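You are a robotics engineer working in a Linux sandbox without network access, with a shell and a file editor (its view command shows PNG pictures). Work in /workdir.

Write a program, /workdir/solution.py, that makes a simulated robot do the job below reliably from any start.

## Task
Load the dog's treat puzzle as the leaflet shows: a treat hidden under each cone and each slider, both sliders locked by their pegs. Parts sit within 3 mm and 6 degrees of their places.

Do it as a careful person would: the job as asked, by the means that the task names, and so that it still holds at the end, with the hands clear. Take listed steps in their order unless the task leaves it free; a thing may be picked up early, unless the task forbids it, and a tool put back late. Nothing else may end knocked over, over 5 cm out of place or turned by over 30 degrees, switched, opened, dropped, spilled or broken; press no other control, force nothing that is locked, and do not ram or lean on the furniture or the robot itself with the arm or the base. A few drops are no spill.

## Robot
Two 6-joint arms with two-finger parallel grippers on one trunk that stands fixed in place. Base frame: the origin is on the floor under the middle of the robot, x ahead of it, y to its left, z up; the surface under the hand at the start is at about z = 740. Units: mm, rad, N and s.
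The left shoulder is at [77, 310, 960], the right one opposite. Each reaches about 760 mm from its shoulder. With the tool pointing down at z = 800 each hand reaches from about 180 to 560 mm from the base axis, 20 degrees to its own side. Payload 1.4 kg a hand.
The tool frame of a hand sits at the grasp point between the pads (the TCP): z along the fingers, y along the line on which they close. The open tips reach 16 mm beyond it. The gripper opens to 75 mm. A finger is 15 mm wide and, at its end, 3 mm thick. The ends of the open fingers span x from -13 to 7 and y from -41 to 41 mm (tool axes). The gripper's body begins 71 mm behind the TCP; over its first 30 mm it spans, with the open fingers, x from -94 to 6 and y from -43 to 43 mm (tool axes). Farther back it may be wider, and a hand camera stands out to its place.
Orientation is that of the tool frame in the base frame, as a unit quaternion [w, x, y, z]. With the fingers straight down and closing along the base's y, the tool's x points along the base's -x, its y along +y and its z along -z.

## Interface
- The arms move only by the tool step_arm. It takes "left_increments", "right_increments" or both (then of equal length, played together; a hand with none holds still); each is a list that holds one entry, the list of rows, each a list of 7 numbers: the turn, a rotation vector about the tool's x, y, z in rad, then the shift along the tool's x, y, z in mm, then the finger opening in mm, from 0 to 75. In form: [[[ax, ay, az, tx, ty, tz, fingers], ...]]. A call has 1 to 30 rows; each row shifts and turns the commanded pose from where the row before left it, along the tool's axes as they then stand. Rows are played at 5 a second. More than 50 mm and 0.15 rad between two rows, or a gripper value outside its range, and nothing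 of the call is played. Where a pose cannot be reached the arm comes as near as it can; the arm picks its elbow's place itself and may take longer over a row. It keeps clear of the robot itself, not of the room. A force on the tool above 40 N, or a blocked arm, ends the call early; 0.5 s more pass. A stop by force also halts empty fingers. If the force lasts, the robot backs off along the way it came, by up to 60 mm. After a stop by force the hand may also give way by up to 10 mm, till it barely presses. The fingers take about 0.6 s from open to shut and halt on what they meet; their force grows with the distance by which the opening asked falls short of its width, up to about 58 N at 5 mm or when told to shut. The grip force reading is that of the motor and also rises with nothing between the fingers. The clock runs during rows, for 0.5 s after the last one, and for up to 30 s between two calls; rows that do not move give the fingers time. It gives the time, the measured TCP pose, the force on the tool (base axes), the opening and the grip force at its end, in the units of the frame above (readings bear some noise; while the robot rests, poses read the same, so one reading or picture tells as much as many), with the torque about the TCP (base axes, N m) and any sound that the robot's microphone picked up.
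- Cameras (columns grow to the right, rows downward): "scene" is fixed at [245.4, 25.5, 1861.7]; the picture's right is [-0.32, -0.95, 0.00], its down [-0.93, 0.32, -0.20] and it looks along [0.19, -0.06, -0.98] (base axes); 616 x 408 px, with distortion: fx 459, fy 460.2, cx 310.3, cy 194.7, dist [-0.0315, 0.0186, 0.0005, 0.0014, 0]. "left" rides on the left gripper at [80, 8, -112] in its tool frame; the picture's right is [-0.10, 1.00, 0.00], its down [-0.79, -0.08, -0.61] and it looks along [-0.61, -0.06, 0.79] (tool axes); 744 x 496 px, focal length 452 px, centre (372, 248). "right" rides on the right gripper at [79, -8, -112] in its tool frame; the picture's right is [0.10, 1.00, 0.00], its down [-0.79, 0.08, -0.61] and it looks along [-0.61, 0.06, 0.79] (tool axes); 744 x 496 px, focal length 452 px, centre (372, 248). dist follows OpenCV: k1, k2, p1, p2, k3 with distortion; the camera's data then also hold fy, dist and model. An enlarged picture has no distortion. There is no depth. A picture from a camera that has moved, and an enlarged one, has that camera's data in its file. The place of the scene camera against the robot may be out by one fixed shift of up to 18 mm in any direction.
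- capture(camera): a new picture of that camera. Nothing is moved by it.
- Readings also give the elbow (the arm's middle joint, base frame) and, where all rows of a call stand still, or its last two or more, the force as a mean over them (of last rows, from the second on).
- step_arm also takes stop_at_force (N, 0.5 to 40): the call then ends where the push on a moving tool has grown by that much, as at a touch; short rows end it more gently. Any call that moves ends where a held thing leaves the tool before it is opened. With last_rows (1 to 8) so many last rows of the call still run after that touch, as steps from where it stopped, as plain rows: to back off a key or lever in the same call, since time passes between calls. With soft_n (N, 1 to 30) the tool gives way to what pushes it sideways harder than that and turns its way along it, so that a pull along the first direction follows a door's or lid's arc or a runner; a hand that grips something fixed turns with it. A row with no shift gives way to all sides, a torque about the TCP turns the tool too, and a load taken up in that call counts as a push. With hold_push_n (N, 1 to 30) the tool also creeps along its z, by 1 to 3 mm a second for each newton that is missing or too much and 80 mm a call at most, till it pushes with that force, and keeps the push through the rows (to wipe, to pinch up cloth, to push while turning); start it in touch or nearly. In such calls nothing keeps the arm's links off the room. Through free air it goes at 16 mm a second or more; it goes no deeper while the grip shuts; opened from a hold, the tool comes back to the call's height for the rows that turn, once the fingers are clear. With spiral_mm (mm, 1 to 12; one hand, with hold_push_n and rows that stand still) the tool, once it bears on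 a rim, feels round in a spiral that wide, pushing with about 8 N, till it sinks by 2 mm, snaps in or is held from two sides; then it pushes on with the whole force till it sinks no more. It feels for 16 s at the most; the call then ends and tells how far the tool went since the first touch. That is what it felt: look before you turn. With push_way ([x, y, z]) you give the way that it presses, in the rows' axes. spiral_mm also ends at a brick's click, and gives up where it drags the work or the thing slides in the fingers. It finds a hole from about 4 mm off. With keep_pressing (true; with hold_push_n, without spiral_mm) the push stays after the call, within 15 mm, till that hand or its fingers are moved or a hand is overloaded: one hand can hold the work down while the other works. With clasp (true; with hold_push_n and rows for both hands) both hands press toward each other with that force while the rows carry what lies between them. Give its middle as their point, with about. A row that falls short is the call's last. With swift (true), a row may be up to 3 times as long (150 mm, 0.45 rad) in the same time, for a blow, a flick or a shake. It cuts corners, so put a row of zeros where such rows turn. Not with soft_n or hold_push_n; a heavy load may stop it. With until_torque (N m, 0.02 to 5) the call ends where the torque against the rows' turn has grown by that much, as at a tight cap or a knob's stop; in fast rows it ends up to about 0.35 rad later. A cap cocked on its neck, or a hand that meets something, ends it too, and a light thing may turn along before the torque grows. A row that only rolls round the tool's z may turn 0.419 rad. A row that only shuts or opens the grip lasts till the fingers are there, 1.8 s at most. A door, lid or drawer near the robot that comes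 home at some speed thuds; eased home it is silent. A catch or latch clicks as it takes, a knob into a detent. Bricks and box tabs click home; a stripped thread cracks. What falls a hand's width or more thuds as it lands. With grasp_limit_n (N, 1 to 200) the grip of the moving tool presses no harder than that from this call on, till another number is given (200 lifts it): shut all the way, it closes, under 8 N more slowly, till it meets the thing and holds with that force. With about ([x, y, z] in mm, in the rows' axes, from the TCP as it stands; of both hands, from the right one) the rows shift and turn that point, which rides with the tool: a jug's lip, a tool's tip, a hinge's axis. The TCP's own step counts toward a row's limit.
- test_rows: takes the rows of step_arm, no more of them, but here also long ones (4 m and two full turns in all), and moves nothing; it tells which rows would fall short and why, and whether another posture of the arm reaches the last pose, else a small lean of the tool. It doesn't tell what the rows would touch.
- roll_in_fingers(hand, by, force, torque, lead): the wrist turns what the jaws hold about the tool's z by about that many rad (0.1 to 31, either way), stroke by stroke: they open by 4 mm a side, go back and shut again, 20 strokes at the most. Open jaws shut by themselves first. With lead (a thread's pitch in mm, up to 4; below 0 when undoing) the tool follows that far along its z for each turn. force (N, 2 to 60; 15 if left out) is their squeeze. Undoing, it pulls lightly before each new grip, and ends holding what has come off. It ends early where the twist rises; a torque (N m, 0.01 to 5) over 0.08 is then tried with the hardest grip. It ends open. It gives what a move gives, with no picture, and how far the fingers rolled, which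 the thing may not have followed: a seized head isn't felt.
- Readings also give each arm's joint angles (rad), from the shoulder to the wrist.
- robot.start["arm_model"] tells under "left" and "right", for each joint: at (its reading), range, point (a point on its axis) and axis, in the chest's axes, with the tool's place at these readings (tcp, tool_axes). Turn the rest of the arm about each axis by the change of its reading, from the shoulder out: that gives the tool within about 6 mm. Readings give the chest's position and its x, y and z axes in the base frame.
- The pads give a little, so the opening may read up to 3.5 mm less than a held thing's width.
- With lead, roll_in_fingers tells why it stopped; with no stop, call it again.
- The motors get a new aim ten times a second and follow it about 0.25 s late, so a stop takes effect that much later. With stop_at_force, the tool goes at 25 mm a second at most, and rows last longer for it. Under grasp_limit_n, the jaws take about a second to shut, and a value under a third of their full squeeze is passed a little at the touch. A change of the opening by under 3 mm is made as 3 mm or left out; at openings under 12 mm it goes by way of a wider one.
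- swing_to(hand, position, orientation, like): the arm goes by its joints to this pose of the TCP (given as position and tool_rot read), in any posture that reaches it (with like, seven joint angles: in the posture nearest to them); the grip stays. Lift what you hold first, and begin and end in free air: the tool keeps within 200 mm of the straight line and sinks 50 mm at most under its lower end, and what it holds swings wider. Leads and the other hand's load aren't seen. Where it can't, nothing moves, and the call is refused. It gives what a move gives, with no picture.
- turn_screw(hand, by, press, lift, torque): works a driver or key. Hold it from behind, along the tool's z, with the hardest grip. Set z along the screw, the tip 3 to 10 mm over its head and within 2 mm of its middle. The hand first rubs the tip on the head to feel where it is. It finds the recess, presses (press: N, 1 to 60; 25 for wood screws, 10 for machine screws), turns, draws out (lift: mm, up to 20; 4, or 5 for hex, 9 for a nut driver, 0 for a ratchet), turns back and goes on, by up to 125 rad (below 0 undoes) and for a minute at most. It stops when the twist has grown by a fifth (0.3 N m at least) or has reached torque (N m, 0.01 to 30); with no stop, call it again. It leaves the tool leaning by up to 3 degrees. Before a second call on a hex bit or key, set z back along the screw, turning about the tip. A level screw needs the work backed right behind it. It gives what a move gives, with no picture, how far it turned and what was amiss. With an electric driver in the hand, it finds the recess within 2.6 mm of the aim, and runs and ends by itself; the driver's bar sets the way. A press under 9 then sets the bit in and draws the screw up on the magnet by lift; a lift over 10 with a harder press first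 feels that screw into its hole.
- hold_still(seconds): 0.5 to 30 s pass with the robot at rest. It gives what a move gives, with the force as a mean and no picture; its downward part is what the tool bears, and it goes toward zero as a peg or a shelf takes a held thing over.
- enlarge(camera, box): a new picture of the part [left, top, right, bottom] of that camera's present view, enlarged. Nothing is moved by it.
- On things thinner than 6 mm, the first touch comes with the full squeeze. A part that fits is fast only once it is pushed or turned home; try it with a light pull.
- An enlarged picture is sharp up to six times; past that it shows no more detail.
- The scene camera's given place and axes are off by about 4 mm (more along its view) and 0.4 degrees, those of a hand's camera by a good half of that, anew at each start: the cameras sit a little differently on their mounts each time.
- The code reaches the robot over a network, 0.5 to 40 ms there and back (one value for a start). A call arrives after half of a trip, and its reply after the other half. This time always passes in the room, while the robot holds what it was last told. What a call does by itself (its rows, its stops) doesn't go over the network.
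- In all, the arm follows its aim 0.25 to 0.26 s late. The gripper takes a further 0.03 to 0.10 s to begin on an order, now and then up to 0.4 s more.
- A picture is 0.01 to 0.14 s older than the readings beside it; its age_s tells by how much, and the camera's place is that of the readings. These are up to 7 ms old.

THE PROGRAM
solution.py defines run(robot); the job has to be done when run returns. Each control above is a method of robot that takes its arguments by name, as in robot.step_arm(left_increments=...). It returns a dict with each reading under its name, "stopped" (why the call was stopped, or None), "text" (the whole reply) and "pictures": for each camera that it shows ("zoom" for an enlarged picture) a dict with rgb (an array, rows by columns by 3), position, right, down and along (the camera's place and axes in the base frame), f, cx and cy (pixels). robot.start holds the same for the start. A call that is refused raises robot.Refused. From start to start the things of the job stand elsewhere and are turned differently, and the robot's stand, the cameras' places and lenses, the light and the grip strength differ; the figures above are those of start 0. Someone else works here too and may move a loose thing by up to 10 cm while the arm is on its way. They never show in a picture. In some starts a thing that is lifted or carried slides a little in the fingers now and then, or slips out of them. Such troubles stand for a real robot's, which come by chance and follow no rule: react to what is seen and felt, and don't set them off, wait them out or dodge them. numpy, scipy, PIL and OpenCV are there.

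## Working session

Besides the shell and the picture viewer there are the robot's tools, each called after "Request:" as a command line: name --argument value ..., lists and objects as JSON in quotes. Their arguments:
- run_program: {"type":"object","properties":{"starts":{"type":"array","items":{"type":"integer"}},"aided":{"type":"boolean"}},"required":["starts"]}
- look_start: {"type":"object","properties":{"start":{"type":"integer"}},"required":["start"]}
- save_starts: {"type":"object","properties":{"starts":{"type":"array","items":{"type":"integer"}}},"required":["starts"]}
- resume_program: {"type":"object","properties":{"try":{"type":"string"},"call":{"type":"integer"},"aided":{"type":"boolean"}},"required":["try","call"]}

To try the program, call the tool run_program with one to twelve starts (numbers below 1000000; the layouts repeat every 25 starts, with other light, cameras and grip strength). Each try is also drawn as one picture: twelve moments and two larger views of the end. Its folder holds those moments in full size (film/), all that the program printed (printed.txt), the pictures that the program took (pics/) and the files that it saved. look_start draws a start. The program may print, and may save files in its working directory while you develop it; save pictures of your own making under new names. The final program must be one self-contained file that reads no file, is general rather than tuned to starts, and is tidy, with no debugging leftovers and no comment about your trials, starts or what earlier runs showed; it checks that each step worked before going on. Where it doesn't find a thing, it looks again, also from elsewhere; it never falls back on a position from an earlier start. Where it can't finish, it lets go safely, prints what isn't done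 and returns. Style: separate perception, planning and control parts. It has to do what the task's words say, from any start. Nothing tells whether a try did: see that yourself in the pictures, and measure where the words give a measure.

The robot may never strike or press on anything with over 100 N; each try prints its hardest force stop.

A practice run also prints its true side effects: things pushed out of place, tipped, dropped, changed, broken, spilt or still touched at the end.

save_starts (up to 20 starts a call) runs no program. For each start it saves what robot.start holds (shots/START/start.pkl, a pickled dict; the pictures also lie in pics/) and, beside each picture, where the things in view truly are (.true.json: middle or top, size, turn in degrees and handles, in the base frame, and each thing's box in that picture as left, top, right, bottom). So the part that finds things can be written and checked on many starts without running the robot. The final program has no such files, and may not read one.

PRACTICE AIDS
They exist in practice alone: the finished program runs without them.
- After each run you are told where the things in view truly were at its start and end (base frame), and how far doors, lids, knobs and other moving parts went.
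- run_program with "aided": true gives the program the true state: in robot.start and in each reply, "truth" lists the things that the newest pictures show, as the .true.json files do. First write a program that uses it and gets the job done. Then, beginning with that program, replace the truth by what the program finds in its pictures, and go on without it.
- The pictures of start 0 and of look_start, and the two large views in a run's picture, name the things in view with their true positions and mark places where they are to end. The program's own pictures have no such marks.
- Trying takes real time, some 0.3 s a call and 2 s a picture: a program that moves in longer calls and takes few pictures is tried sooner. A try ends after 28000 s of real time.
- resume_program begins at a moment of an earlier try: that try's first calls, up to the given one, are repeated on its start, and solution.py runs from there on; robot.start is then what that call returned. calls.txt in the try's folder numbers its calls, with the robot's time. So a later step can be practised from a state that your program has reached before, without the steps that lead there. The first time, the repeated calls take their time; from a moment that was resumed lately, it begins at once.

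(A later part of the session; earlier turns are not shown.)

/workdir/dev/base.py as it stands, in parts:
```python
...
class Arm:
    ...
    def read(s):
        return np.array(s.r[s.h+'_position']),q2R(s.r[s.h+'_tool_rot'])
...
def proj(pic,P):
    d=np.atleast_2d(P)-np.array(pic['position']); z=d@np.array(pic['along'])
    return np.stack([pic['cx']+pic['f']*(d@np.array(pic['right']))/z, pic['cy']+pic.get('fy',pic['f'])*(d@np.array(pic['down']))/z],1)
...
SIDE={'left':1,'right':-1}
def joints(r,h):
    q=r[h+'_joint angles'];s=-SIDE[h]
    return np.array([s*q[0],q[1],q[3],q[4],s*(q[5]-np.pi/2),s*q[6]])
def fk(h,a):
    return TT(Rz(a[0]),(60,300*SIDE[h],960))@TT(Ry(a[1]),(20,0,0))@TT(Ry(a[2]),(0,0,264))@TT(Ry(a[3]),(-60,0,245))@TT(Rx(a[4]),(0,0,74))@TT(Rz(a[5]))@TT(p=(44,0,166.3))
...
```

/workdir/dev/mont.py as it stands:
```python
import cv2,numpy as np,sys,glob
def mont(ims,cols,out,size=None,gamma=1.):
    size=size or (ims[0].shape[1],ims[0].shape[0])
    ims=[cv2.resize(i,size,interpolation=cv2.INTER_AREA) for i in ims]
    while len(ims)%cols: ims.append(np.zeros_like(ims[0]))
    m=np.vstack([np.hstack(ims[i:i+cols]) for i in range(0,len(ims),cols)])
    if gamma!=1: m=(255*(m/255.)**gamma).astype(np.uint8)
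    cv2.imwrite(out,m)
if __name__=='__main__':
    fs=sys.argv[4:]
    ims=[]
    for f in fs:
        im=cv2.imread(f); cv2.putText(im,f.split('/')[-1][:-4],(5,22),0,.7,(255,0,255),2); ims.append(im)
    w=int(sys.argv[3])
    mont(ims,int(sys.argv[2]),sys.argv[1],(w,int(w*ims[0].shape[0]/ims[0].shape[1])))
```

View /tmp/m.png

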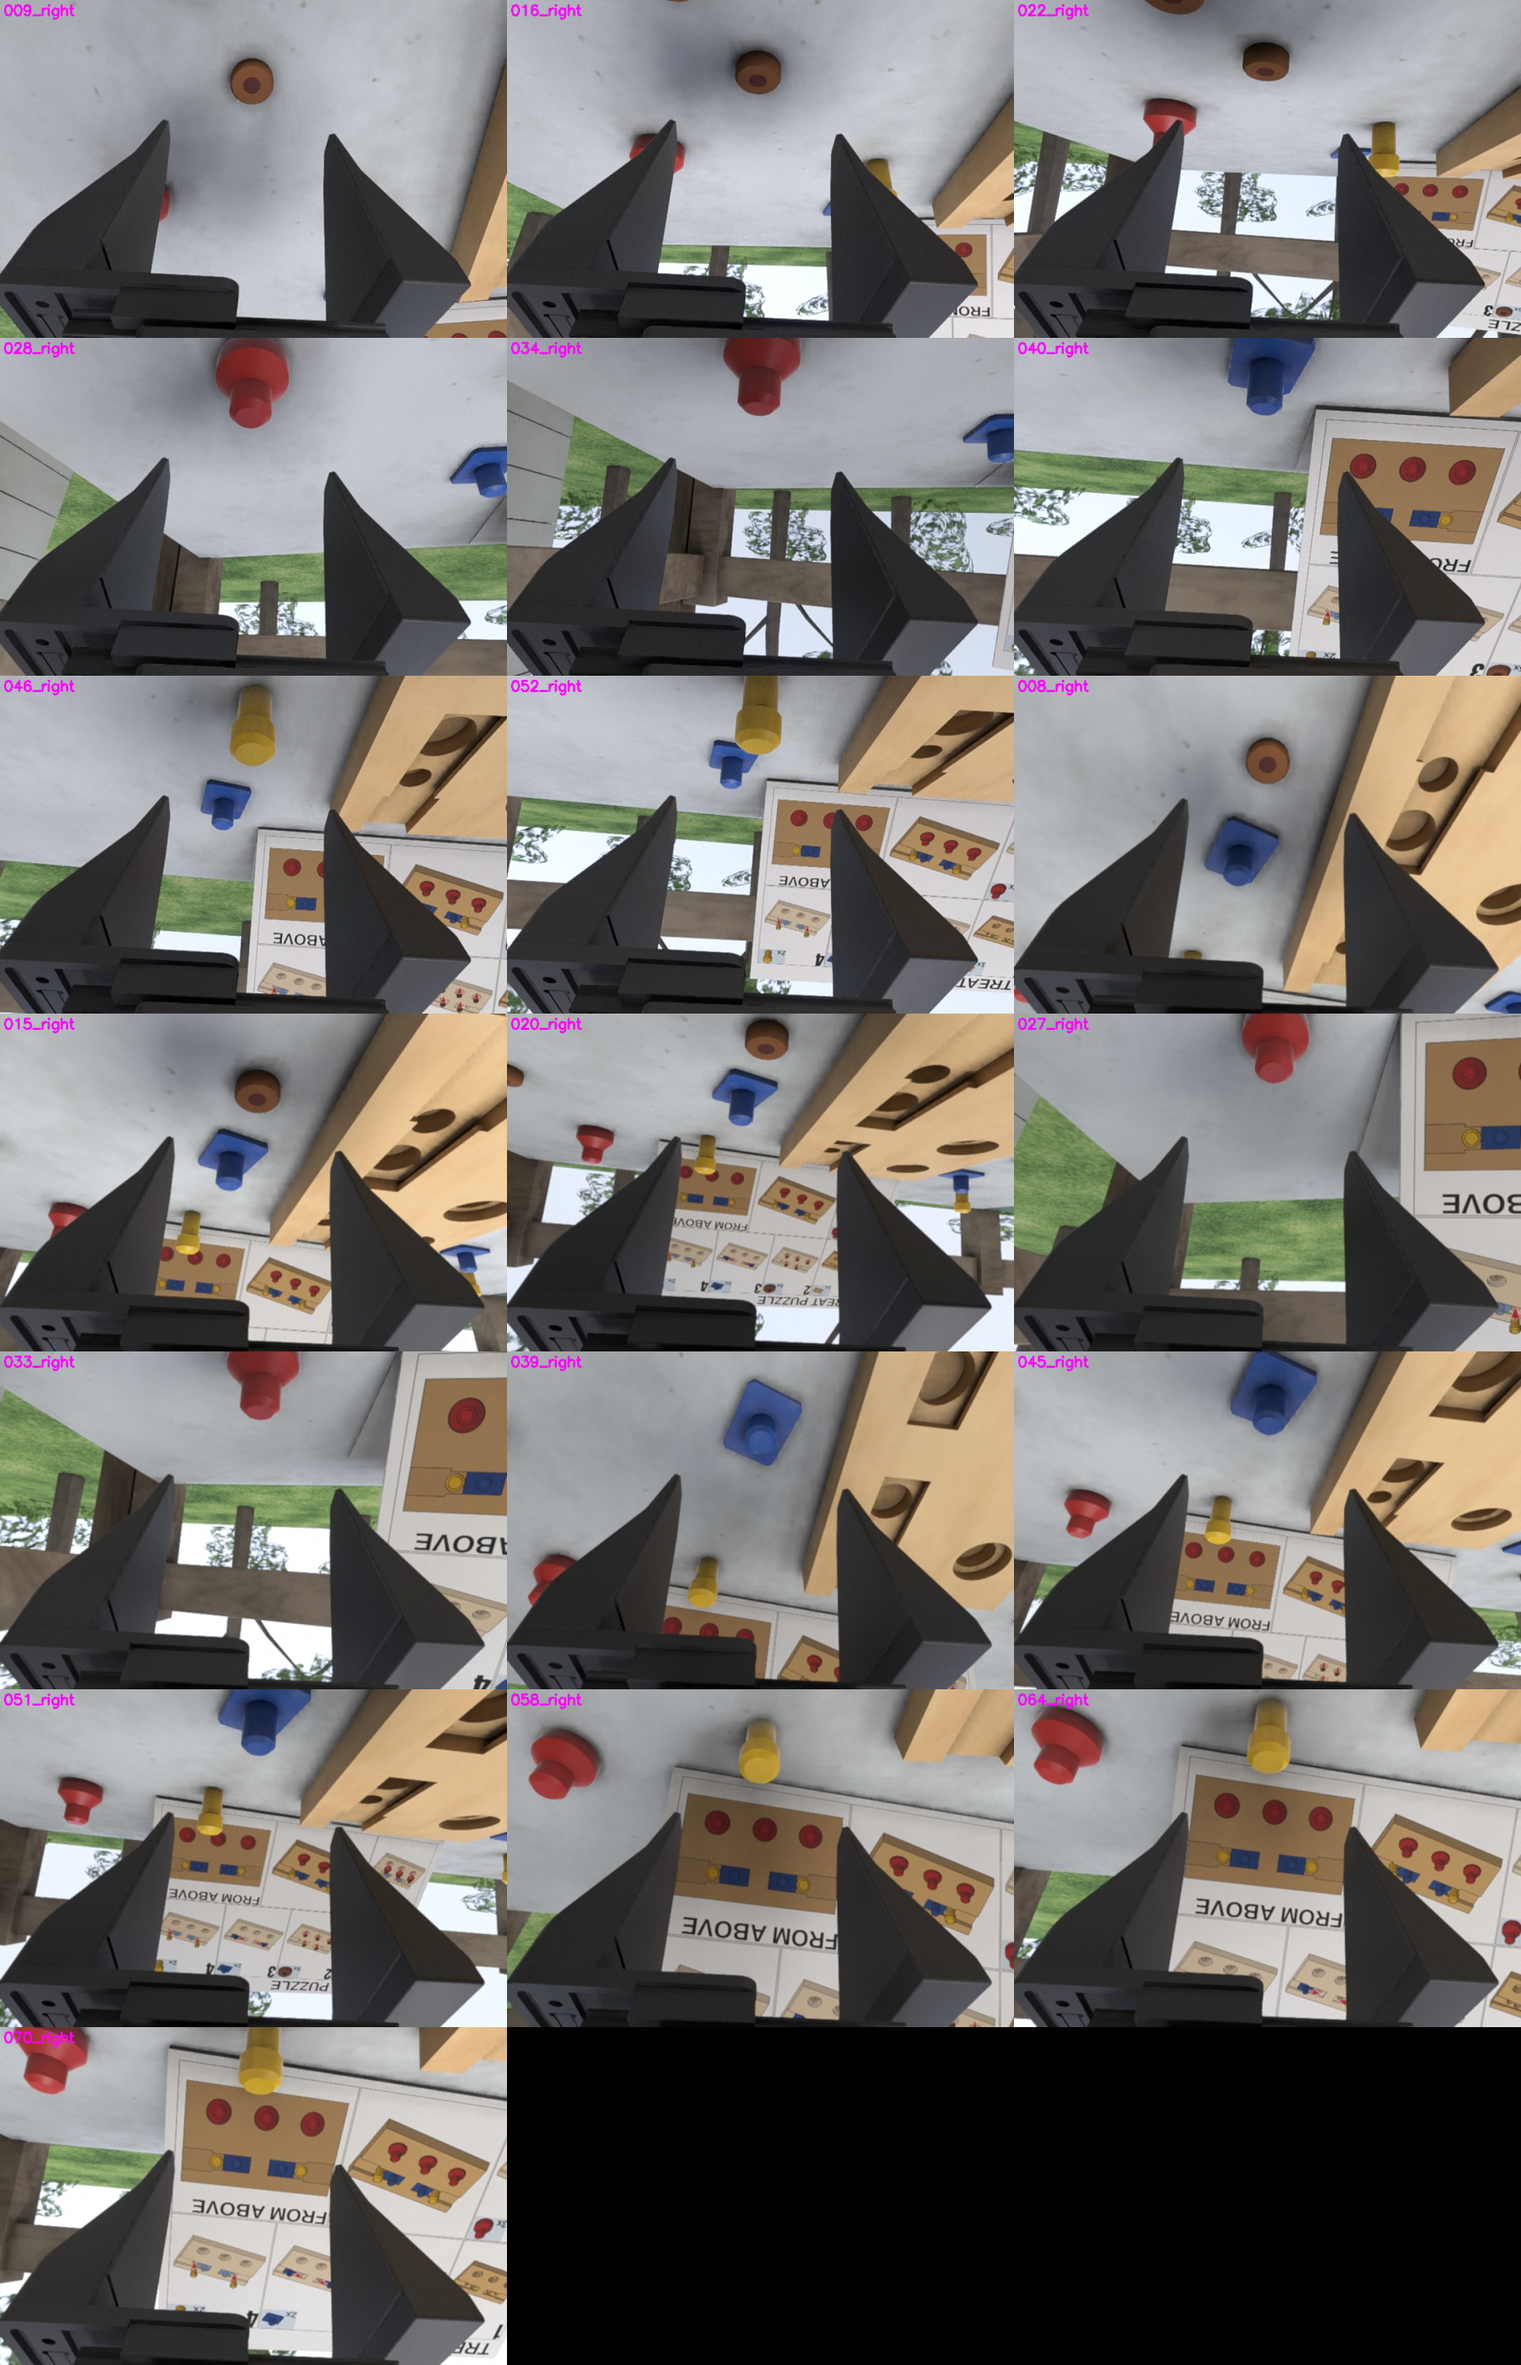

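```bash
cd /workdir; python3 - <<'E'
import sys; sys.path.insert(0,'dev')
from mont import *
f=['runs/009_start25/pics/029_zoom.png','runs/009_start25/pics/047_zoom.png','runs/009_start30/pics/040_zoom.png','runs/009_start30/pics/059_zoom.png','runs/009_start25/pics/010_zoom.png','runs/009_start25/pics/023_zoom.png']
ims=[cv2.imread(x) for x in f]; print([i.shape for i in ims])
mont(ims,2,'/tmp/m.png',gamma=.7)
E
cat dev/a5.py | head -60
```

```text
[(496, 744, 3), (496, 744, 3), (496, 744, 3), (496, 744, 3), (496, 744, 3), (496, 744, 3)]
from v0 import *
from scipy.optimize import least_squares
D=pickle.load(open('ds1b.pkl','rb'))
for st in (1,5,9):
  for h in SIDE:
    S=[d for d in D if d['st']==st and d['h']==h]
    S=[d for i,d in enumerate(S) if d['a'][2]>.75 and (i==0 or S[i-1]['a'][2]>.75)]
    for d in S:
        v=d['pic'];R=np.stack([v['right'],v['down'],v['along']],1);U,_,W=np.linalg.svd(R);d['cam']=TT(U@W,v['position']);d['ai']=ik(h,d['tool'][:3,3],d['tool'][:3,:3])
        if d['ai'] is None: d['ai']=d['a']
    M=np.mean([inv(d['tool'])@d['cam'] for d in S],0);U,_,W=np.linalg.svd(M[:3,:3]);M[:3,:3]=U@W
    for mode in ('joint','alpha','two'):
        def f(x):
            o=[]
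            for d in S:
                A=fk(h,d['ai']);T=fk(h,d['ai']+x[:6])
                if mode=='alpha': T[:3,3]=A[:3,3]+x[15]*(T[:3,3]-A[:3,3])
                if mode=='two': T[:3,3]=fk(h,d['ai']+x[15:21])[:3,3]
                cam=T@inv(A)@d['cam']@twist(x[6:12])
                B=d['B']@TT(Rz(x[12]),[x[13],x[14],0])
                E=inv(cam@inv(M))@(B@inv(d['T'])@inv(M))
                o+=list(Ro.from_matrix(E[:3,:3]).as_rotvec()*200)+list(E[:3,3])
            return np.array(o+list(x/np.array([.1]*6+[.004]*3+[2.5]*3+[.005,.3,.3]+[1 if mode=='alpha' else .05]*6)*.4))
        s=least_squares(f,np.zeros(21));e=s.fun[:-21].reshape(-1,6)
        print(st,h,mode,len(S),'rms',np.degrees(e[:,:3].std(0)/200),e[:,3:].std(0),'dq',np.degrees(s.x[:6]).round(1),'cam',s.x[9:12].round(1),s.x[13:15].round(1),np.degrees(s.x[15:]).round(1) if mode=='two' else s.x[15].round(2))
```

View /tmp/m.png

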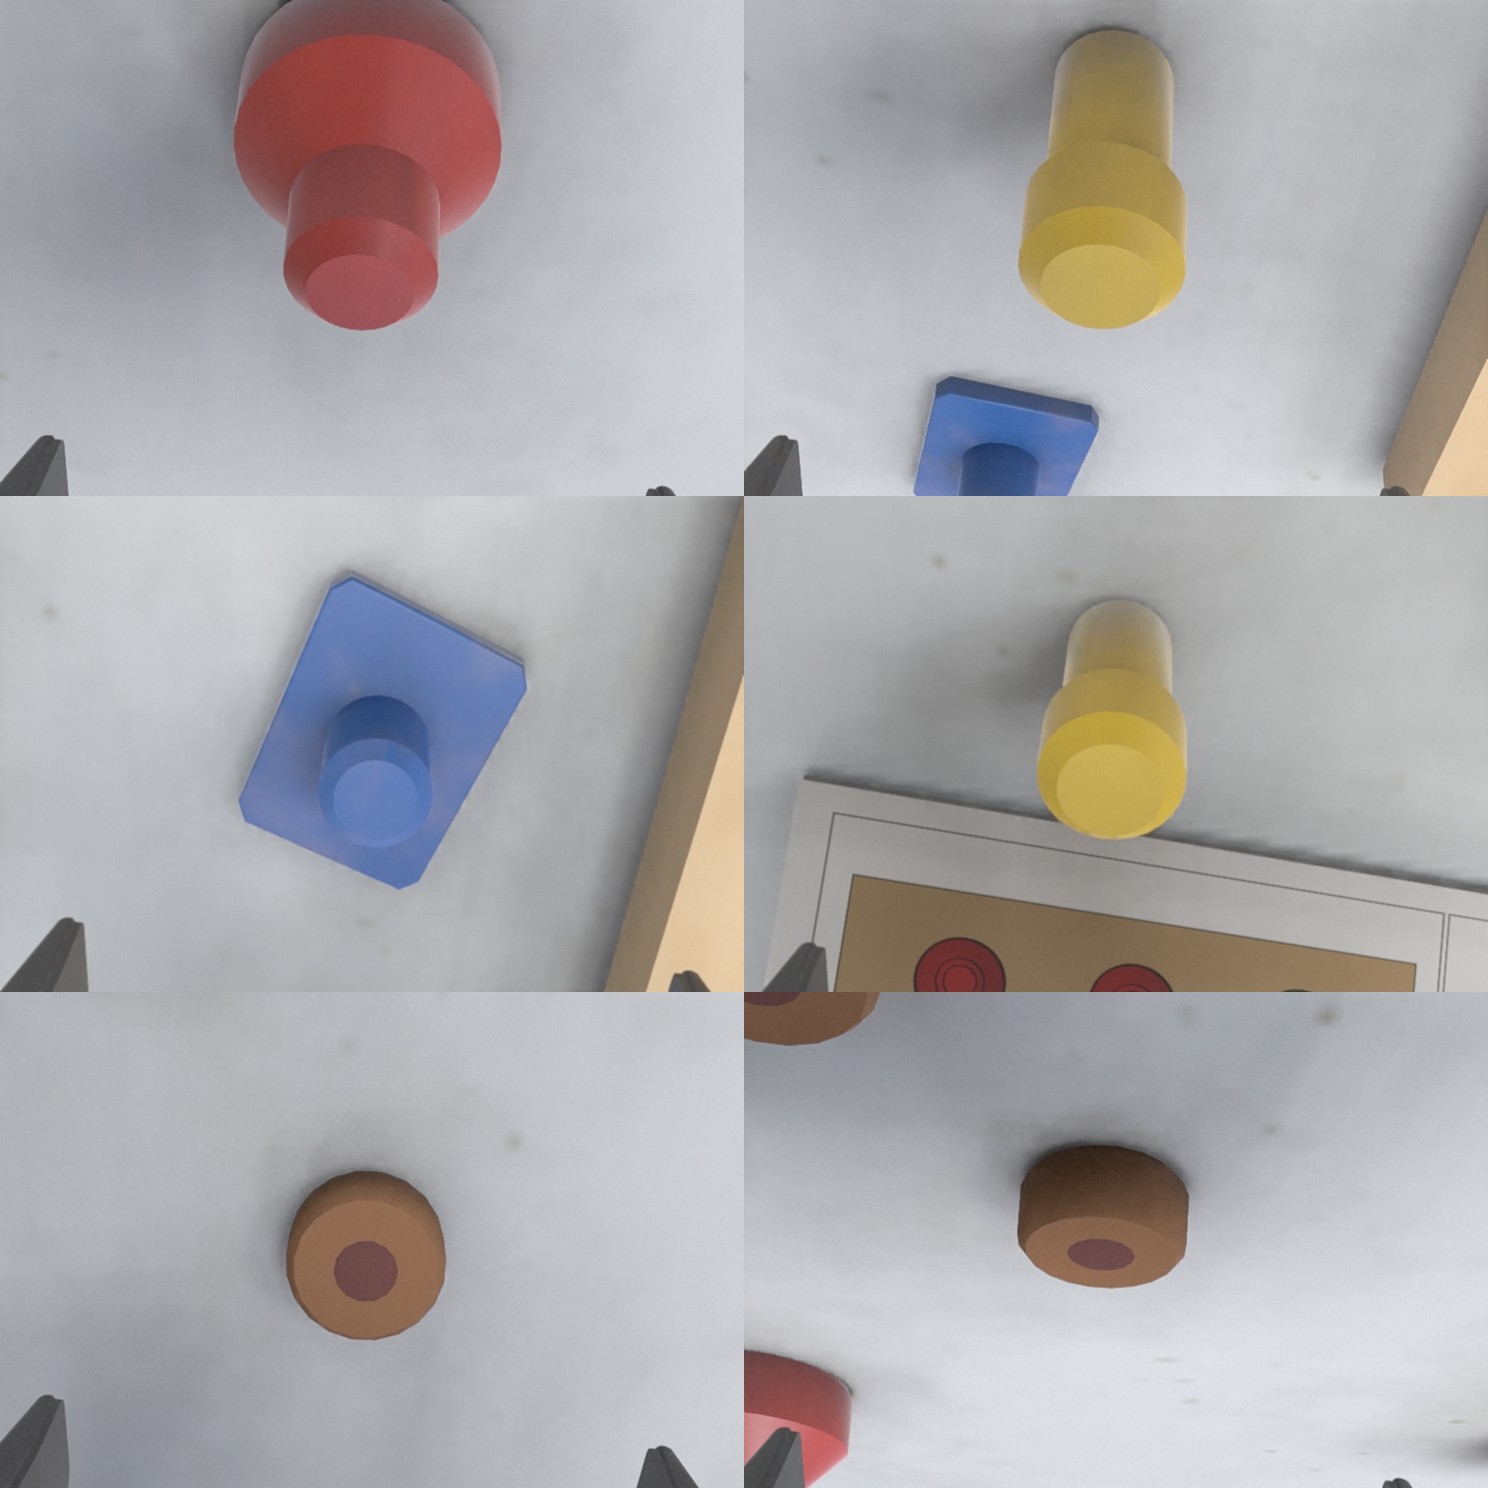

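```bash
cd /workdir/dev; python3 a5.py; python3 - <<'E'
import pickle,numpy as np,glob,json
D=pickle.load(open('ds1b.pkl','rb')); print(D[0].keys())
for f in sorted(glob.glob('../runs/005_start2/pics/*.json'))[:12]: print(f[-16:],open(f).read()[:330])
E
```

```text
1 left joint 16 rms [0.07 0.13 0.17] [0.6  0.62 0.65] dq [ 0.3  1.2 -0.4  1.1 -0.9 -0.3] cam [-1.2  3.8  0.2] [-0.7  0.4] 0.0
1 left alpha 16 rms [0.08 0.13 0.17] [0.56 0.6  0.67] dq [ 0.6  0.9  0.4  0.6 -0.9 -0.1] cam [-1.3  2.6  1.2] [-0.5  0.2] 0.71
1 left two 16 rms [0.08 0.13 0.17] [0.55 0.61 0.66] dq [ 0.6  0.6  0.6  0.6 -0.9 -0. ] cam [-1.3  2.7  1.1] [-0.5  0.2] [ 0.4  0.7  0.2  0.5 -0.5 -0.1]
1 right joint 24 rms [0.08 0.19 0.1 ] [0.64 0.76 0.81] dq [-0.5  0.7  0.   0.6 -0.3 -1.7] cam [-0.3  1.4  1.4] [-2.1 -1.9] 0.0
1 right alpha 24 rms [0.04 0.19 0.1 ] [0.63 0.77 0.82] dq [-0.8  0.4  1.1 -0.  -0.3 -2. ] cam [-0.7  0.8  1.8] [-1.7 -1.5] 0.52
1 right two 24 rms [0.04 0.19 0.1 ] [0.64 0.78 0.8 ] dq [-0.9  0.5  0.5  0.5 -0.3 -2. ] cam [0.1 0.8 1.9] [-1.7 -1.5] [-0.5  0.2  0.6 -0.1 -0.4 -2.1]
5 left joint 18 rms [0.13 0.16 0.16] [1.26 0.97 1.17] dq [ 1.2  2.6 -1.8  3.4 -0.2  4.2] cam [ 1.1  4.2 -0.6] [ 2.1 -2.6] 0.0
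5 left alpha 18 rms [0.13 0.15 0.15] [1.09 0.86 1.28] dq [ 1.8  1.9 -0.4  2.8 -0.2  4.7] cam [2.  1.1 1.7] [ 1.5 -1.7] 0.66
5 left two 18 rms [0.12 0.15 0.16] [1.08 0.87 1.24] dq [ 1.4  1.4  1.4  1.4 -0.2  4.4] cam [-1.8  0.5  2.6] [ 1.3 -1.6] [ 1.2  0.8  0.2  1.4 -0.1  8.3]
5 right joint 24 rms [0.11 0.18 0.14] [0.65 0.65 0.57] dq [ 0.3  0.1  0.4 -0.4  1.3 -0.2] cam [ 3.8  4.1 -1.8] [0.4 0.1] 0.0
5 right alpha 24 rms [0.11 0.17 0.14] [0.65 0.66 0.56] dq [ 0.3  0.1  0.5 -0.5  1.3 -0.2] cam [ 3.8  4.1 -1.8] [0.3 0.1] 0.83
5 right two 24 rms [0.11 0.17 0.14] [0.61 0.62 0.58] dq [ 0.1  0.   0.   0.   1.4 -0.3] cam [ 1.6  4.1 -2. ] [0.6 0.2] [ 0.2  0.2  0.3 -0.1  1.1  2.9]
9 left joint 11 rms [0.1  0.13 0.19] [0.64 0.98 0.97] dq [ 1.2  1.4 -0.5  2.1 -0.2 -2.7] cam [ 1.   3.8 -0.1] [-0.8  0.8] 0.0
9 left alpha 11 rms [0.11 0.13 0.18] [0.6  0.93 1.01] dq [ 1.5  1.1  0.   1.9 -0.2 -2.5] cam [0.5 2.2 0.8] [-0.6  0.5] 0.81
9 left two 11 rms [0.1  0.13 0.18] [0.53 0.94 0.93] dq [ 1.5  1.   1.   1.  -0.2 -2.7] cam [-1.3  1.8  1.1] [-0.5  0.4] [ 1.8  0.7  0.1  1.4  1.8 -0. ]
9 right joint 14 rms [0.21 0.17 0.14] [1.38 2.15 2.3 ] dq [-0.3  2.9 -3.3  5.1  2.1 -2.7] cam [-0.9  2.6 -0.6] [-5.5 -1.7] 0.0
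9 right alpha 14 rms [0.17 0.14 0.12] [1.52 1.48 1.77] dq [-2.3  1.7 -1.6  4.8  2.2 -4. ] cam [-1.6 -0.8  2.4] [-2.8 -0.3] 0.34
9 right two 14 rms [0.11 0.14 0.13] [1.65 1.38 1.52] dq [-1.2  1.6  1.6  1.6  2.2 -3.1] cam [ 6.4 -0.7  2.7] [-1.9 -0.5] [ -0.9  -0.1   0.4   0.5   0.6 -12.1]
dict_keys(['st', 'h', 'pic', 'T', 'B', 'a', 'tool', 'cmd', 'n', 'm', 'r', 'rms'])
cs/000_left.json {"position": [240.3, 104.2, 1080.7], "right": [0.1006, 0.9949, -0.0066], "down": [0.7866, -0.0754, 0.6129], "along": [0.6093, -0.0668, -0.7902], "f": 452.2, "cx": 372.0, "cy": 248.0, "age_s": 0.019}
s/000_right.json {"position": [255.6, -218.5, 1080.0], "right": [-0.0995, 0.995, 0.0026], "down": [0.7847, 0.0769, 0.6151], "along": [0.6118, 0.0633, -0.7885], "f": 452.2, "cx": 372.0, "cy": 248.0, "age_s": 0.024}
s/000_scene.json {"position": [-25.4, -1090.7, 1544.7], "right": [0.8673, -0.4978, 0.0], "down": [-0.271, -0.4721, -0.8389], "along": [0.4176, 0.7275, -0.5443], "f": 544.8, "cx": 310.3, "cy": 194.7, "fy": 546.2, "dist": [-0.0315, 0.0186, 0.0005, 0.0014, 0], "model": "radial", "age_s": 0.034}
s/004_scene.json {"position": [-25.4, -1090.7, 1544.7], "right": [0.8673, -0.4978, 0.0], "down": [-0.271, -0.4721, -0.8389], "along": [0.4176, 0.7275, -0.5443], "f": 544.8, "cx": 310.3, "cy": 194.7, "fy": 546.2, "dist": [-0.0315, 0.0186, 0.0005, 0.0014, 0], "model": "radial", "age_s": 0.056}
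cs/005_zoom.json {"position": [-25.4, -1090.7, 1544.7], "right": [0.8673, -0.4978, 0.0], "down": [-0.271, -0.4721, -0.8389], "along": [0.4176, 0.7275, -0.5443], "f": 1486.5, "cx": 395.4, "cy": 95.1, "age_s": 0.052}
cs/006_zoom.json {"position": [-25.4, -1090.7, 1544.7], "right": [0.8673, -0.4978, 0.0], "down": [-0.271, -0.4721, -0.8389], "along": [0.4176, 0.7275, -0.5443], "f": 3279.6, "cx": 738.4, "cy": -115.4, "age_s": 0.025}
cs/007_zoom.json {"position": [-25.4, -1090.7, 1544.7], "right": [0.8673, -0.4978, 0.0], "down": [-0.271, -0.4721, -0.8389], "along": [0.4176, 0.7275, -0.5443], "f": 3285.1, "cx": 503.4, "cy": -37.3, "age_s": 0.055}
cs/008_zoom.json {"position": [-25.4, -1090.7, 1544.7], "right": [0.8673, -0.4978, 0.0], "down": [-0.271, -0.4721, -0.8389], "along": [0.4176, 0.7275, -0.5443], "f": 3287.7, "cx": 279.6, "cy": 34.6, "age_s": 0.028}
cs/009_zoom.json {"position": [-25.4, -1090.7, 1544.7], "right": [0.8673, -0.4978, 0.0], "down": [-0.271, -0.4721, -0.8389], "along": [0.4176, 0.7275, -0.5443], "f": 4643.6, "cx": 1053.4, "cy": 6.6, "age_s": 0.025}
cs/010_zoom.json {"position": [-25.4, -1090.7, 1544.7], "right": [0.8673, -0.4978, 0.0], "down": [-0.271, -0.4721, -0.8389], "along": [0.4176, 0.7275, -0.5443], "f": 4643.6, "cx": 1062.1, "cy": 220.0, "age_s": 0.031}
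cs/011_zoom.json {"position": [-25.4, -1090.7, 1544.7], "right": [0.8673, -0.4978, 0.0], "down": [-0.271, -0.4721, -0.8389], "along": [0.4176, 0.7275, -0.5443], "f": 4638.2, "cx": 967.4, "cy": 441.0, "age_s": 0.028}
cs/012_zoom.json {"position": [-25.4, -1090.7, 1544.7], "right": [0.8673, -0.4978, 0.0], "down": [-0.271, -0.4721, -0.8389], "along": [0.4176, 0.7275, -0.5443], "f": 4640.9, "cx": 797.7, "cy": -682.6, "age_s": 0.034}
```

```bash
cd /workdir/dev; python3 - <<'E'
from base import *
import cv2,json
def ray(st,u,v):
    p=pickle.load(open(f'../shots/{st}/start.pkl','rb'))['pictures']['scene']
    K=np.array([[p['f'],0,p['cx']],[0,p['fy'],p['cy']],[0,0,1]])
    x,y=cv2.undistortPoints(np.array([[[u,v]]],float),K,np.array(p['dist']))[0,0]
    d=x*np.array(p['right'])+y*np.array(p['down'])+np.array(p['along']);return np.array(p['position']),d/np.linalg.norm(d)
def tri(L):
    A=0;b=0
    for l in L:
        o,d=ray(*l);M=np.eye(3)-np.outer(d,d);A=A+M;b=b+M@o
    return np.linalg.solve(A,b)
print(tri([(0,515,259),(2,209,321),(11,444,373),(6,343,376)]))
for z in (840,860,880,900):
    for l in [(2,213,351),(0,133,392),(5,104,338)]:
        o,d=ray(*l);print(z,l,o+d*(z-o[2])/d[2])
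for st in range(12):
    r=pickle.load(open(f'../shots/{st}/start.pkl','rb'))
    print(st,[ (fk(h,joints(r,h))[:3,3]-r[h+'_position']).round(1) for h in SIDE],r['left_position'],r['right_position'],r['chest position'],np.round(r['pictures']['scene']['position']),r['pictures']['scene']['f'])
print([k for k in r])
E
```

```text
[ 127.86 -422.06  853.94]
840 (2, 213, 351) [ 139.92 -479.27  840.  ]
840 (0, 133, 392) [164.03 448.08 840.  ]
840 (5, 104, 338) [161.17 433.65 840.  ]
860 (2, 213, 351) [ 135.22 -496.62  860.  ]
860 (0, 133, 392) [165.62 439.81 860.  ]
860 (5, 104, 338) [162.1  425.91 860.  ]
880 (2, 213, 351) [ 130.53 -513.98  880.  ]
880 (0, 133, 392) [167.22 431.54 880.  ]
880 (5, 104, 338) [163.04 418.16 880.  ]
900 (2, 213, 351) [ 125.84 -531.33  900.  ]
900 (0, 133, 392) [168.81 423.26 900.  ]
900 (5, 104, 338) [163.97 410.42 900.  ]
0 [array([-0.3,  0. , -0.1]), array([-0.2,  0.1, -0.4])] [263.8, 454.1, 1002.8] [255.6, -467.9, 967.4] [-0.1, -0.2, 960.0] [ 245.   26. 1862.] 459.0
1 [array([0.5, 0.5, 0.3]), array([ 0.1,  0.2, -0.2])] [248.4, 111.4, 1021.7] [253.8, -472.3, 994.5] [-0.1, 0.1, 960.0] [  76.  646. 1894.] 544.8
2 [array([-0.1,  0. ,  0.1]), array([-0.2,  0.4,  0.1])] [320.1, 94.8, 968.4] [335.1, -208.9, 968.3] [-0.1, -0.0, 960.0] [  -25. -1091.  1545.] 544.8
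3 [array([-0.1,  0.2,  0.1]), array([-0.1,  0.2, -0.1])] [307.2, 130.6, 968.1] [259.1, -464.4, 968.4] [0.0, -0.0, 959.9] [ 260. -222. 1769.] 340.2
4 [array([-0.1, -0. , -0.5]), array([0. , 0.2, 0.2])] [282.4, 429.1, 966.2] [233.8, -490.3, 998.5] [-0.0, -0.2, 960.0] [ 108.  117. 1829.] 421.6
5 [array([-0.2, -0.1,  0.1]), array([0. , 0.2, 0.1])] [261.2, 459.6, 965.9] [294.3, -157.8, 1010.0] [0.1, -0.1, 960.1] [ 209.   38. 1861.] 521.1
6 [array([-0.2, -0.1, -0. ]), array([-0. ,  0.4, -0.1])] [279.4, 434.3, 967.1] [288.9, -167.9, 995.3] [0.1, -0.1, 959.8] [ 149. -325. 2185.] 544.8
7 [array([ 0. ,  0.1, -0.5]), array([-0. ,  0.4, -0.2])] [321.1, 93.3, 968.1] [335.1, -209.4, 968.3] [0.1, -0.1, 959.8] [  33. -486. 2094.] 544.8
8 [array([ 0.1, -0.2, -0.1]), array([0.4, 0.3, 0.1])] [339.8, 201.8, 967.2] [320.1, -92.7, 967.5] [0.1, 0.0, 960.0] [ 181. -231. 1754.] 437.0
9 [array([-0.3,  0.2, -0.1]), array([-0.1,  0.1,  0.1])] [263.7, 460.5, 966.8] [297.1, -153.2, 1020.7] [0.0, 0.1, 960.1] [ 218. -175. 1856.] 536.4
10 [array([-0.3, -0.3, -0.2]), array([-0.2,  0.2,  0.3])] [261.0, 458.2, 1023.0] [315.3, -109.7, 968.4] [-0.1, 0.0, 960.0] [ 323. -154. 1831.] 511.6
11 [array([0.4, 0.2, 0. ]), array([-0. ,  0.3, -0.3])] [280.3, 431.7, 1003.1] [318.5, -232.0, 968.4] [-0.1, -0.2, 960.0] [  51. -101. 2211.] 544.8
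['stopped', 'text', 'time_s', 'left_position', 'left_tool_rot', 'left_contact_force', 'left_wrist_torque', 'left_width', 'left_grasp_force', 'left_joint angles', 'left_elbow', 'right_position', 'right_tool_rot', 'right_contact_force', 'right_wrist_torque', 'right_width', 'right_grasp_force', 'right_joint angles', 'right_elbow', 'chest position', 'chest axes', 'pictures', 'arm_model']
```

```bash
cd /workdir/dev; python3 - <<'E'
from base import *
import cv2
from mont import mont
ims=[]
for st in (0,2,11,6,5,7):
    p=pickle.load(open(f'../shots/{st}/start.pkl','rb'))['pictures']['scene']
    K=np.array([[p['f'],0,p['cx']],[0,p['fy'],p['cy']],[0,0,1]])
    im=cv2.undistort(np.ascontiguousarray(p['rgb'][...,::-1]),K,np.array(p['dist']))
    im=(255*(im/255.)**.6).astype(np.uint8)
    im=cv2.resize(im,None,fx=1.5,fy=1.5)
    for (x,y,z,c) in ((160,430,880,(0,0,255)),(160,430,840,(0,255,0))):
        P=np.array([[-100,-y,z],[x,-y,z],[x,y,z],[-100,y,z]],float)
        cv2.polylines(im,[np.int32(proj(p,P)*1.5)],False,c,1)
    ims.append(im)
mont(ims,2,'/tmp/m.png')
E
```

```text
(no output)
```

View /tmp/m.png

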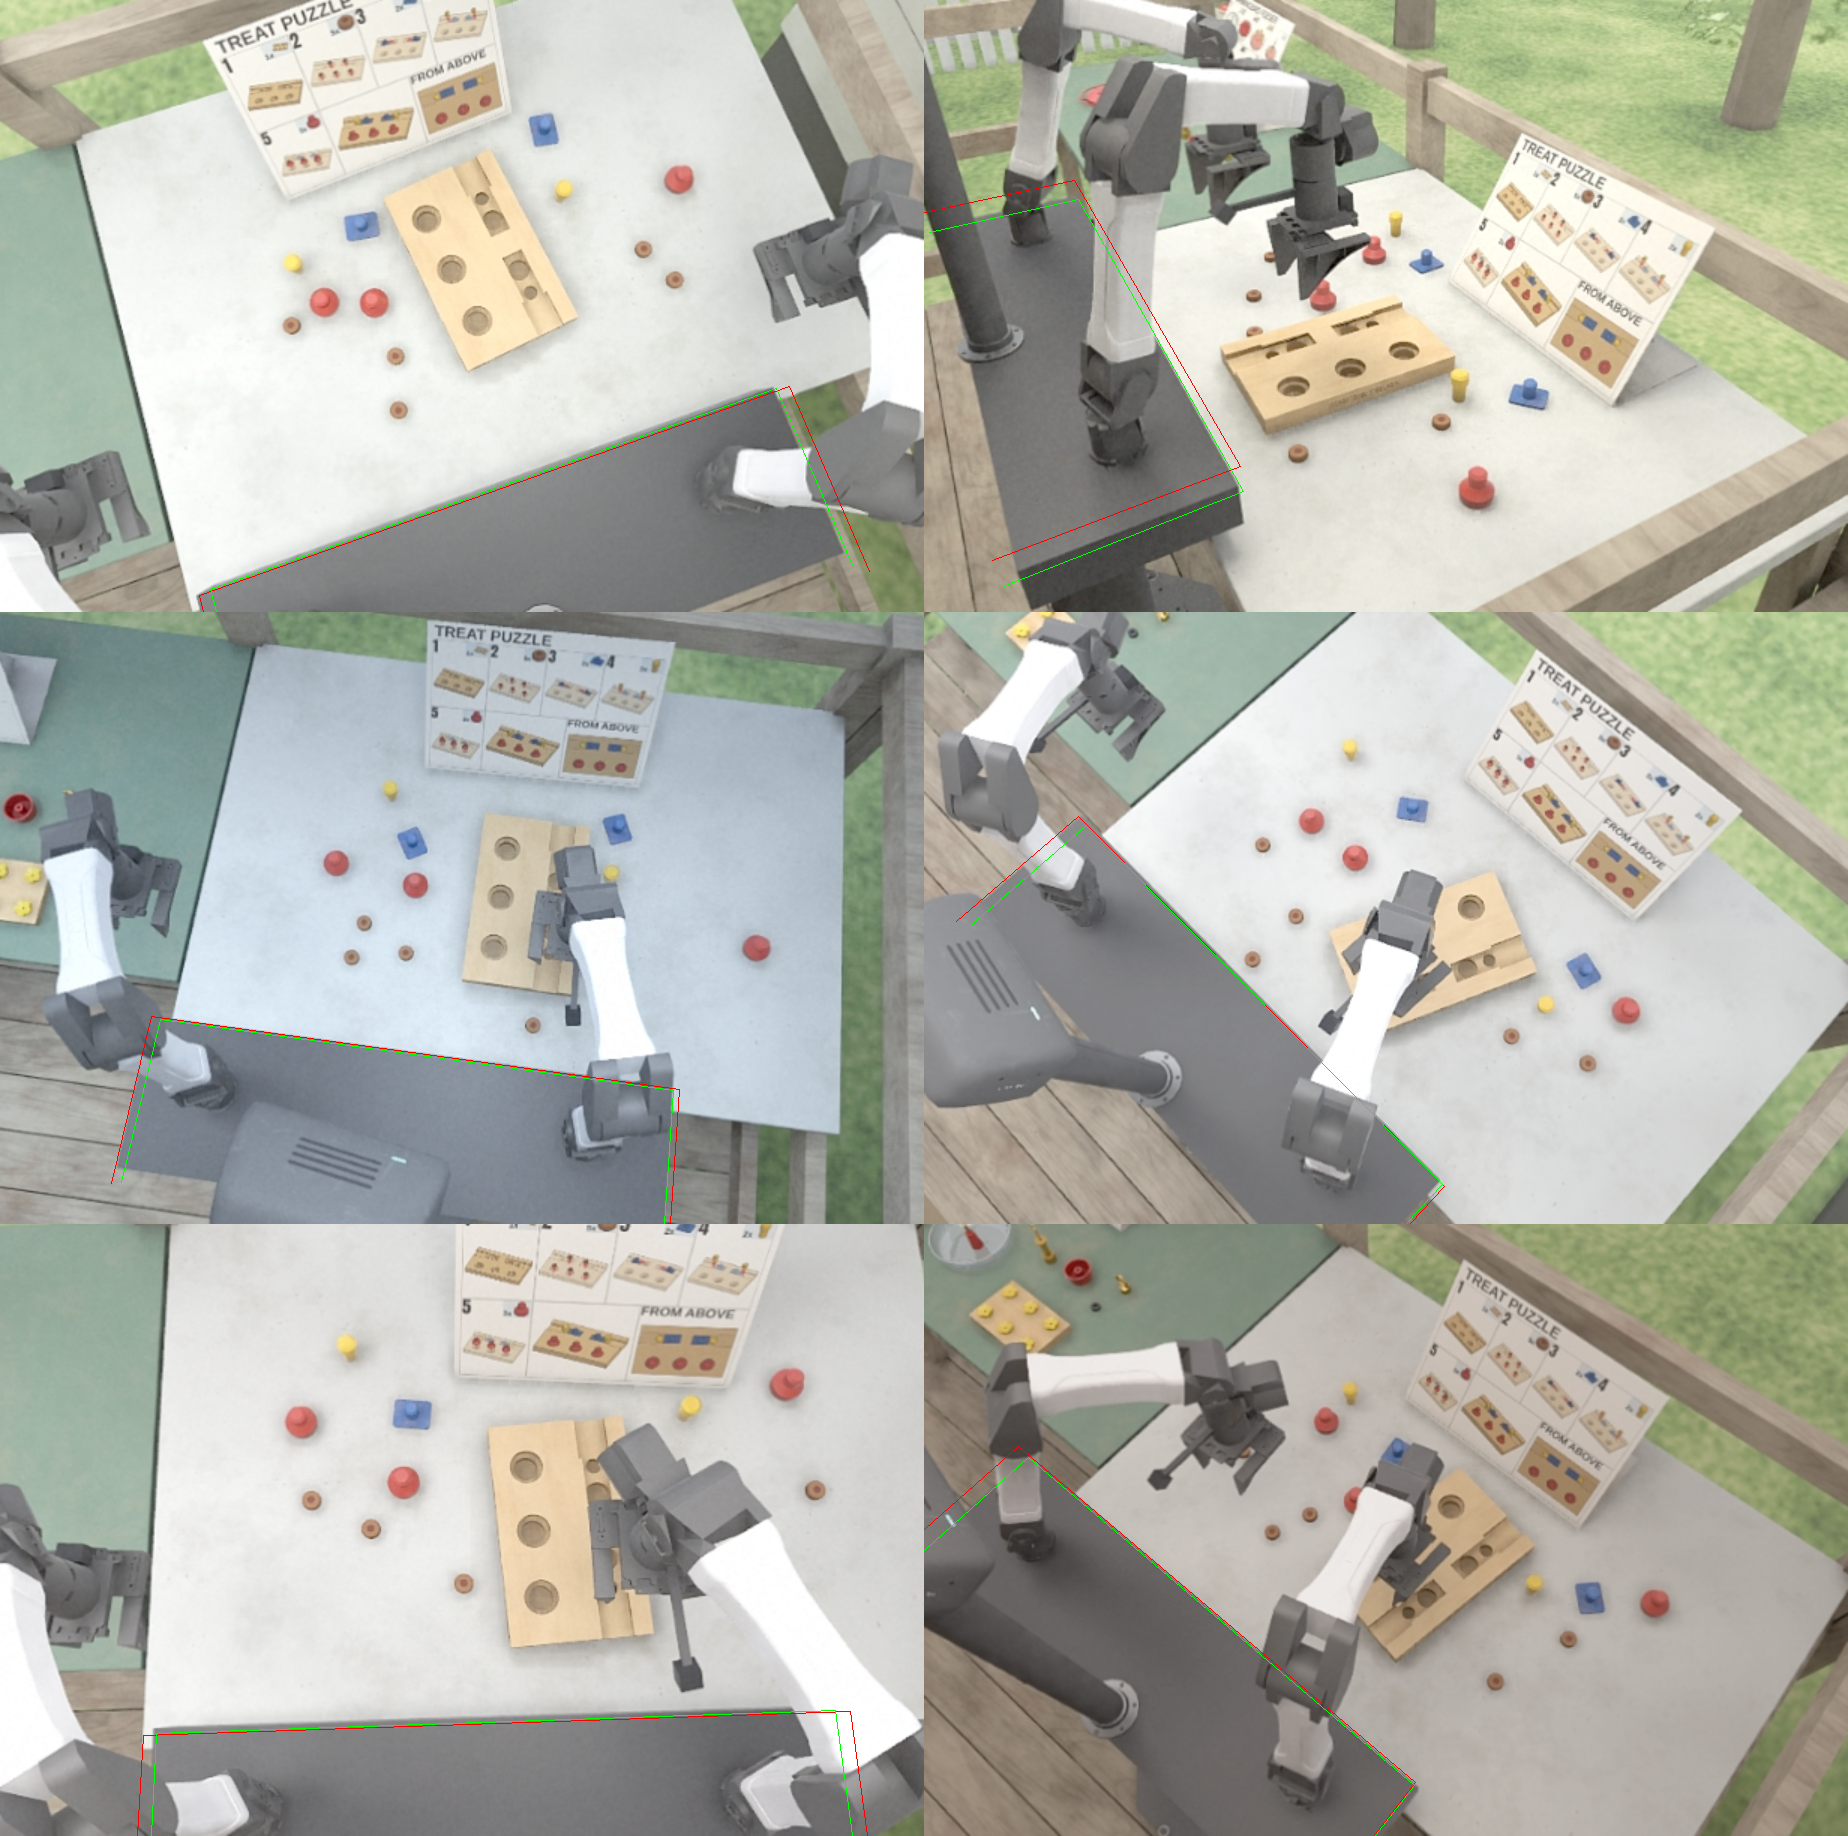

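```bash
cd /workdir/dev; python3 - <<'E'
from base import *
import cv2,json
def white(rgb):
    b=cv2.GaussianBlur(rgb,(0,0),2)[::4,::4].reshape(-1,3)+1
    L=b.mean(1);c=np.log(b/L[:,None]);ok=(np.abs(c).max(1)<.2)&(L>.6*np.percentile(L,90))&(b.max(1)<250)
    return np.median(b[ok],0)
for st in range(12):
    r=pickle.load(open(f'../shots/{st}/start.pkl','rb'));p=r['pictures']['scene'];rgb=p['rgb'].astype(np.float32)
    w=white(rgb);im=(rgb+3)/w;a=np.log(im[...,0]/im[...,1]);b=np.log(im[...,1]/im[...,2])
    out={}
    for t in json.load(open(f'../shots/{st}/pics/000_scene.true.json'))['things']:
        l,tp,rr,bt=t['box'];A=a[tp:bt,l:rr].ravel();B=b[tp:bt,l:rr].ravel();s=np.hypot(A,B);L=im[tp:bt,l:rr].mean(2).ravel()
        m=s>.6*np.percentile(s,90)
        out.setdefault(t['name'].split()[-1],[]).append((np.degrees(np.arctan2(np.median(B[m]),np.median(A[m]))),np.median(s[m]),np.median(L[m])))
    print(st,w.round(),[white(r['pictures'][h]['rgb'].astype(np.float32)).round() for h in SIDE],' '.join('%s %.0f %.2f %.2f'%(k,*np.median(v,0)) for k,v in sorted(out.items())))
E
```

```text
0 [217. 219. 211.] [array([207., 210., 208.], dtype=float32), array([175., 181., 178.], dtype=float32)] board 58 0.34 0.96 cone 5 1.03 0.49 peg 81 0.93 0.86 slider -123 0.58 0.53 treat 38 0.49 0.52Traceback (most recent call last):
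  File "<stdin>", line 12, in <module>
KeyError: 'box'
```

```bash
cd /workdir/dev; python3 - <<'E'
from base import *
import cv2,json
def white(rgb):
    b=cv2.GaussianBlur(rgb,(0,0),2)[::4,::4].reshape(-1,3)+1
    L=b.mean(1);c=np.log(b/L[:,None]);ok=(np.abs(c).max(1)<.2)&(L>.6*np.percentile(L,90))&(b.max(1)<250)
    return np.median(b[ok],0)
for st in range(12):
    r=pickle.load(open(f'../shots/{st}/start.pkl','rb'));p=r['pictures']['scene'];rgb=p['rgb'].astype(np.float32)
    w=white(rgb);im=(rgb+3)/w;a=np.log(im[...,0]/im[...,1]);b=np.log(im[...,1]/im[...,2])
    out={}
    for t in json.load(open(f'../shots/{st}/pics/000_scene.true.json'))['things']:
        if 'box' not in t: continue
        l,tp,rr,bt=t['box'];A=a[tp:bt,l:rr].ravel();B=b[tp:bt,l:rr].ravel();s=np.hypot(A,B);L=im[tp:bt,l:rr].mean(2).ravel()
        m=s>.6*np.percentile(s,90)
        out.setdefault(t['name'].split()[-1],[]).append((np.degrees(np.arctan2(np.median(B[m]),np.median(A[m]))),np.median(s[m]),np.median(L[m])))
    print(st,w.round(),*[white(r['pictures'][h]['rgb'].astype(np.float32)).round() for h in SIDE],' '.join('%s %.0f %.2f %.2f'%(k,*np.median(v,0)) for k,v in sorted(out.items())))
# hand views: hue and saturation maps
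from mont import mont
ims=[]
for f in ['009_start25/pics/046_right','009_start30/pics/015_right','009_start30/pics/008_right']:
    rgb=cv2.imread(f'../runs/{f}.png')[...,::-1].astype(np.float32);w=white(rgb);im=(cv2.GaussianBlur(rgb,(0,0),1.2)+3)/w
    a=np.log(im[...,0]/im[...,1]);b=np.log(im[...,1]/im[...,2]);hue=np.degrees(np.arctan2(b,a));s=np.hypot(a,b)
    h=cv2.applyColorMap(np.uint8(np.clip(hue/100,0,1)*255),cv2.COLORMAP_JET);h[s<.2]=0
    ims+=[h,cv2.applyColorMap(np.uint8(np.clip(s/2,0,1)*255),cv2.COLORMAP_JET)]
for i in ims: i[:12]=cv2.applyColorMap(np.uint8(np.linspace(0,255,744))[None],cv2.COLORMAP_JET)
mont(ims,2,'/tmp/m.png')
E
```

```text
0 [217. 219. 211.] [207. 210. 208.] [175. 181. 178.] board 58 0.34 0.96 cone 5 1.03 0.49 peg 81 0.93 0.86 slider -123 0.58 0.53 treat 38 0.49 0.52
1 [180. 181. 180.] [180. 180. 181.] [172. 175. 177.] board 56 0.35 0.91 cone 3 0.99 0.50 peg 78 0.95 0.81 slider -122 0.60 0.50 treat 35 0.48 0.49
2 [214. 210. 194.] [219. 228. 221.] [182. 187. 182.] board 58 0.36 0.82 cone 4 0.90 0.48 peg 76 0.88 0.56 slider -124 0.60 0.51 treat 43 0.54 0.40
3 [196. 209. 209.] [224. 236. 237.] [170. 175. 172.] board 58 0.31 1.03 cone 4 0.98 0.49 peg 79 0.89 0.91 slider -126 0.61 0.57 treat 37 0.46 0.53
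4 [217. 211. 209.] [217. 214. 212.] [178. 179. 179.] board 59 0.33 0.93 cone 3 0.97 0.50 peg 79 0.85 0.82 slider -122 0.59 0.51 treat 36 0.48 0.52
5 [204. 202. 196.] [198. 188. 180.] [186. 180. 175.] board 58 0.33 0.91 cone 4 0.98 0.49 peg 79 0.97 0.84 slider -121 0.57 0.55 treat 38 0.49 0.54Traceback (most recent call last):
  File "<stdin>", line 14, in <module>
    return _quantile_unchecked(
        a, q, axis, out, overwrite_input, method, keepdims, weights)
    return _ureduce(a,
                    func=_quantile_ureduce_func,
    ...<5 lines>...
                    overwrite_input=overwrite_input,
                    method=method)
    r = func(a, **kwargs)
    result = _quantile(arr,
                       quantiles=q,
    ...<2 lines>...
                       out=out,
                       weights=wgt)
    slices_having_nans = np.isnan(arr[-1, ...])
                                  ~~~^^^^^^^^^
IndexError: index -1 is out of bounds for axis 0 with size 0
```

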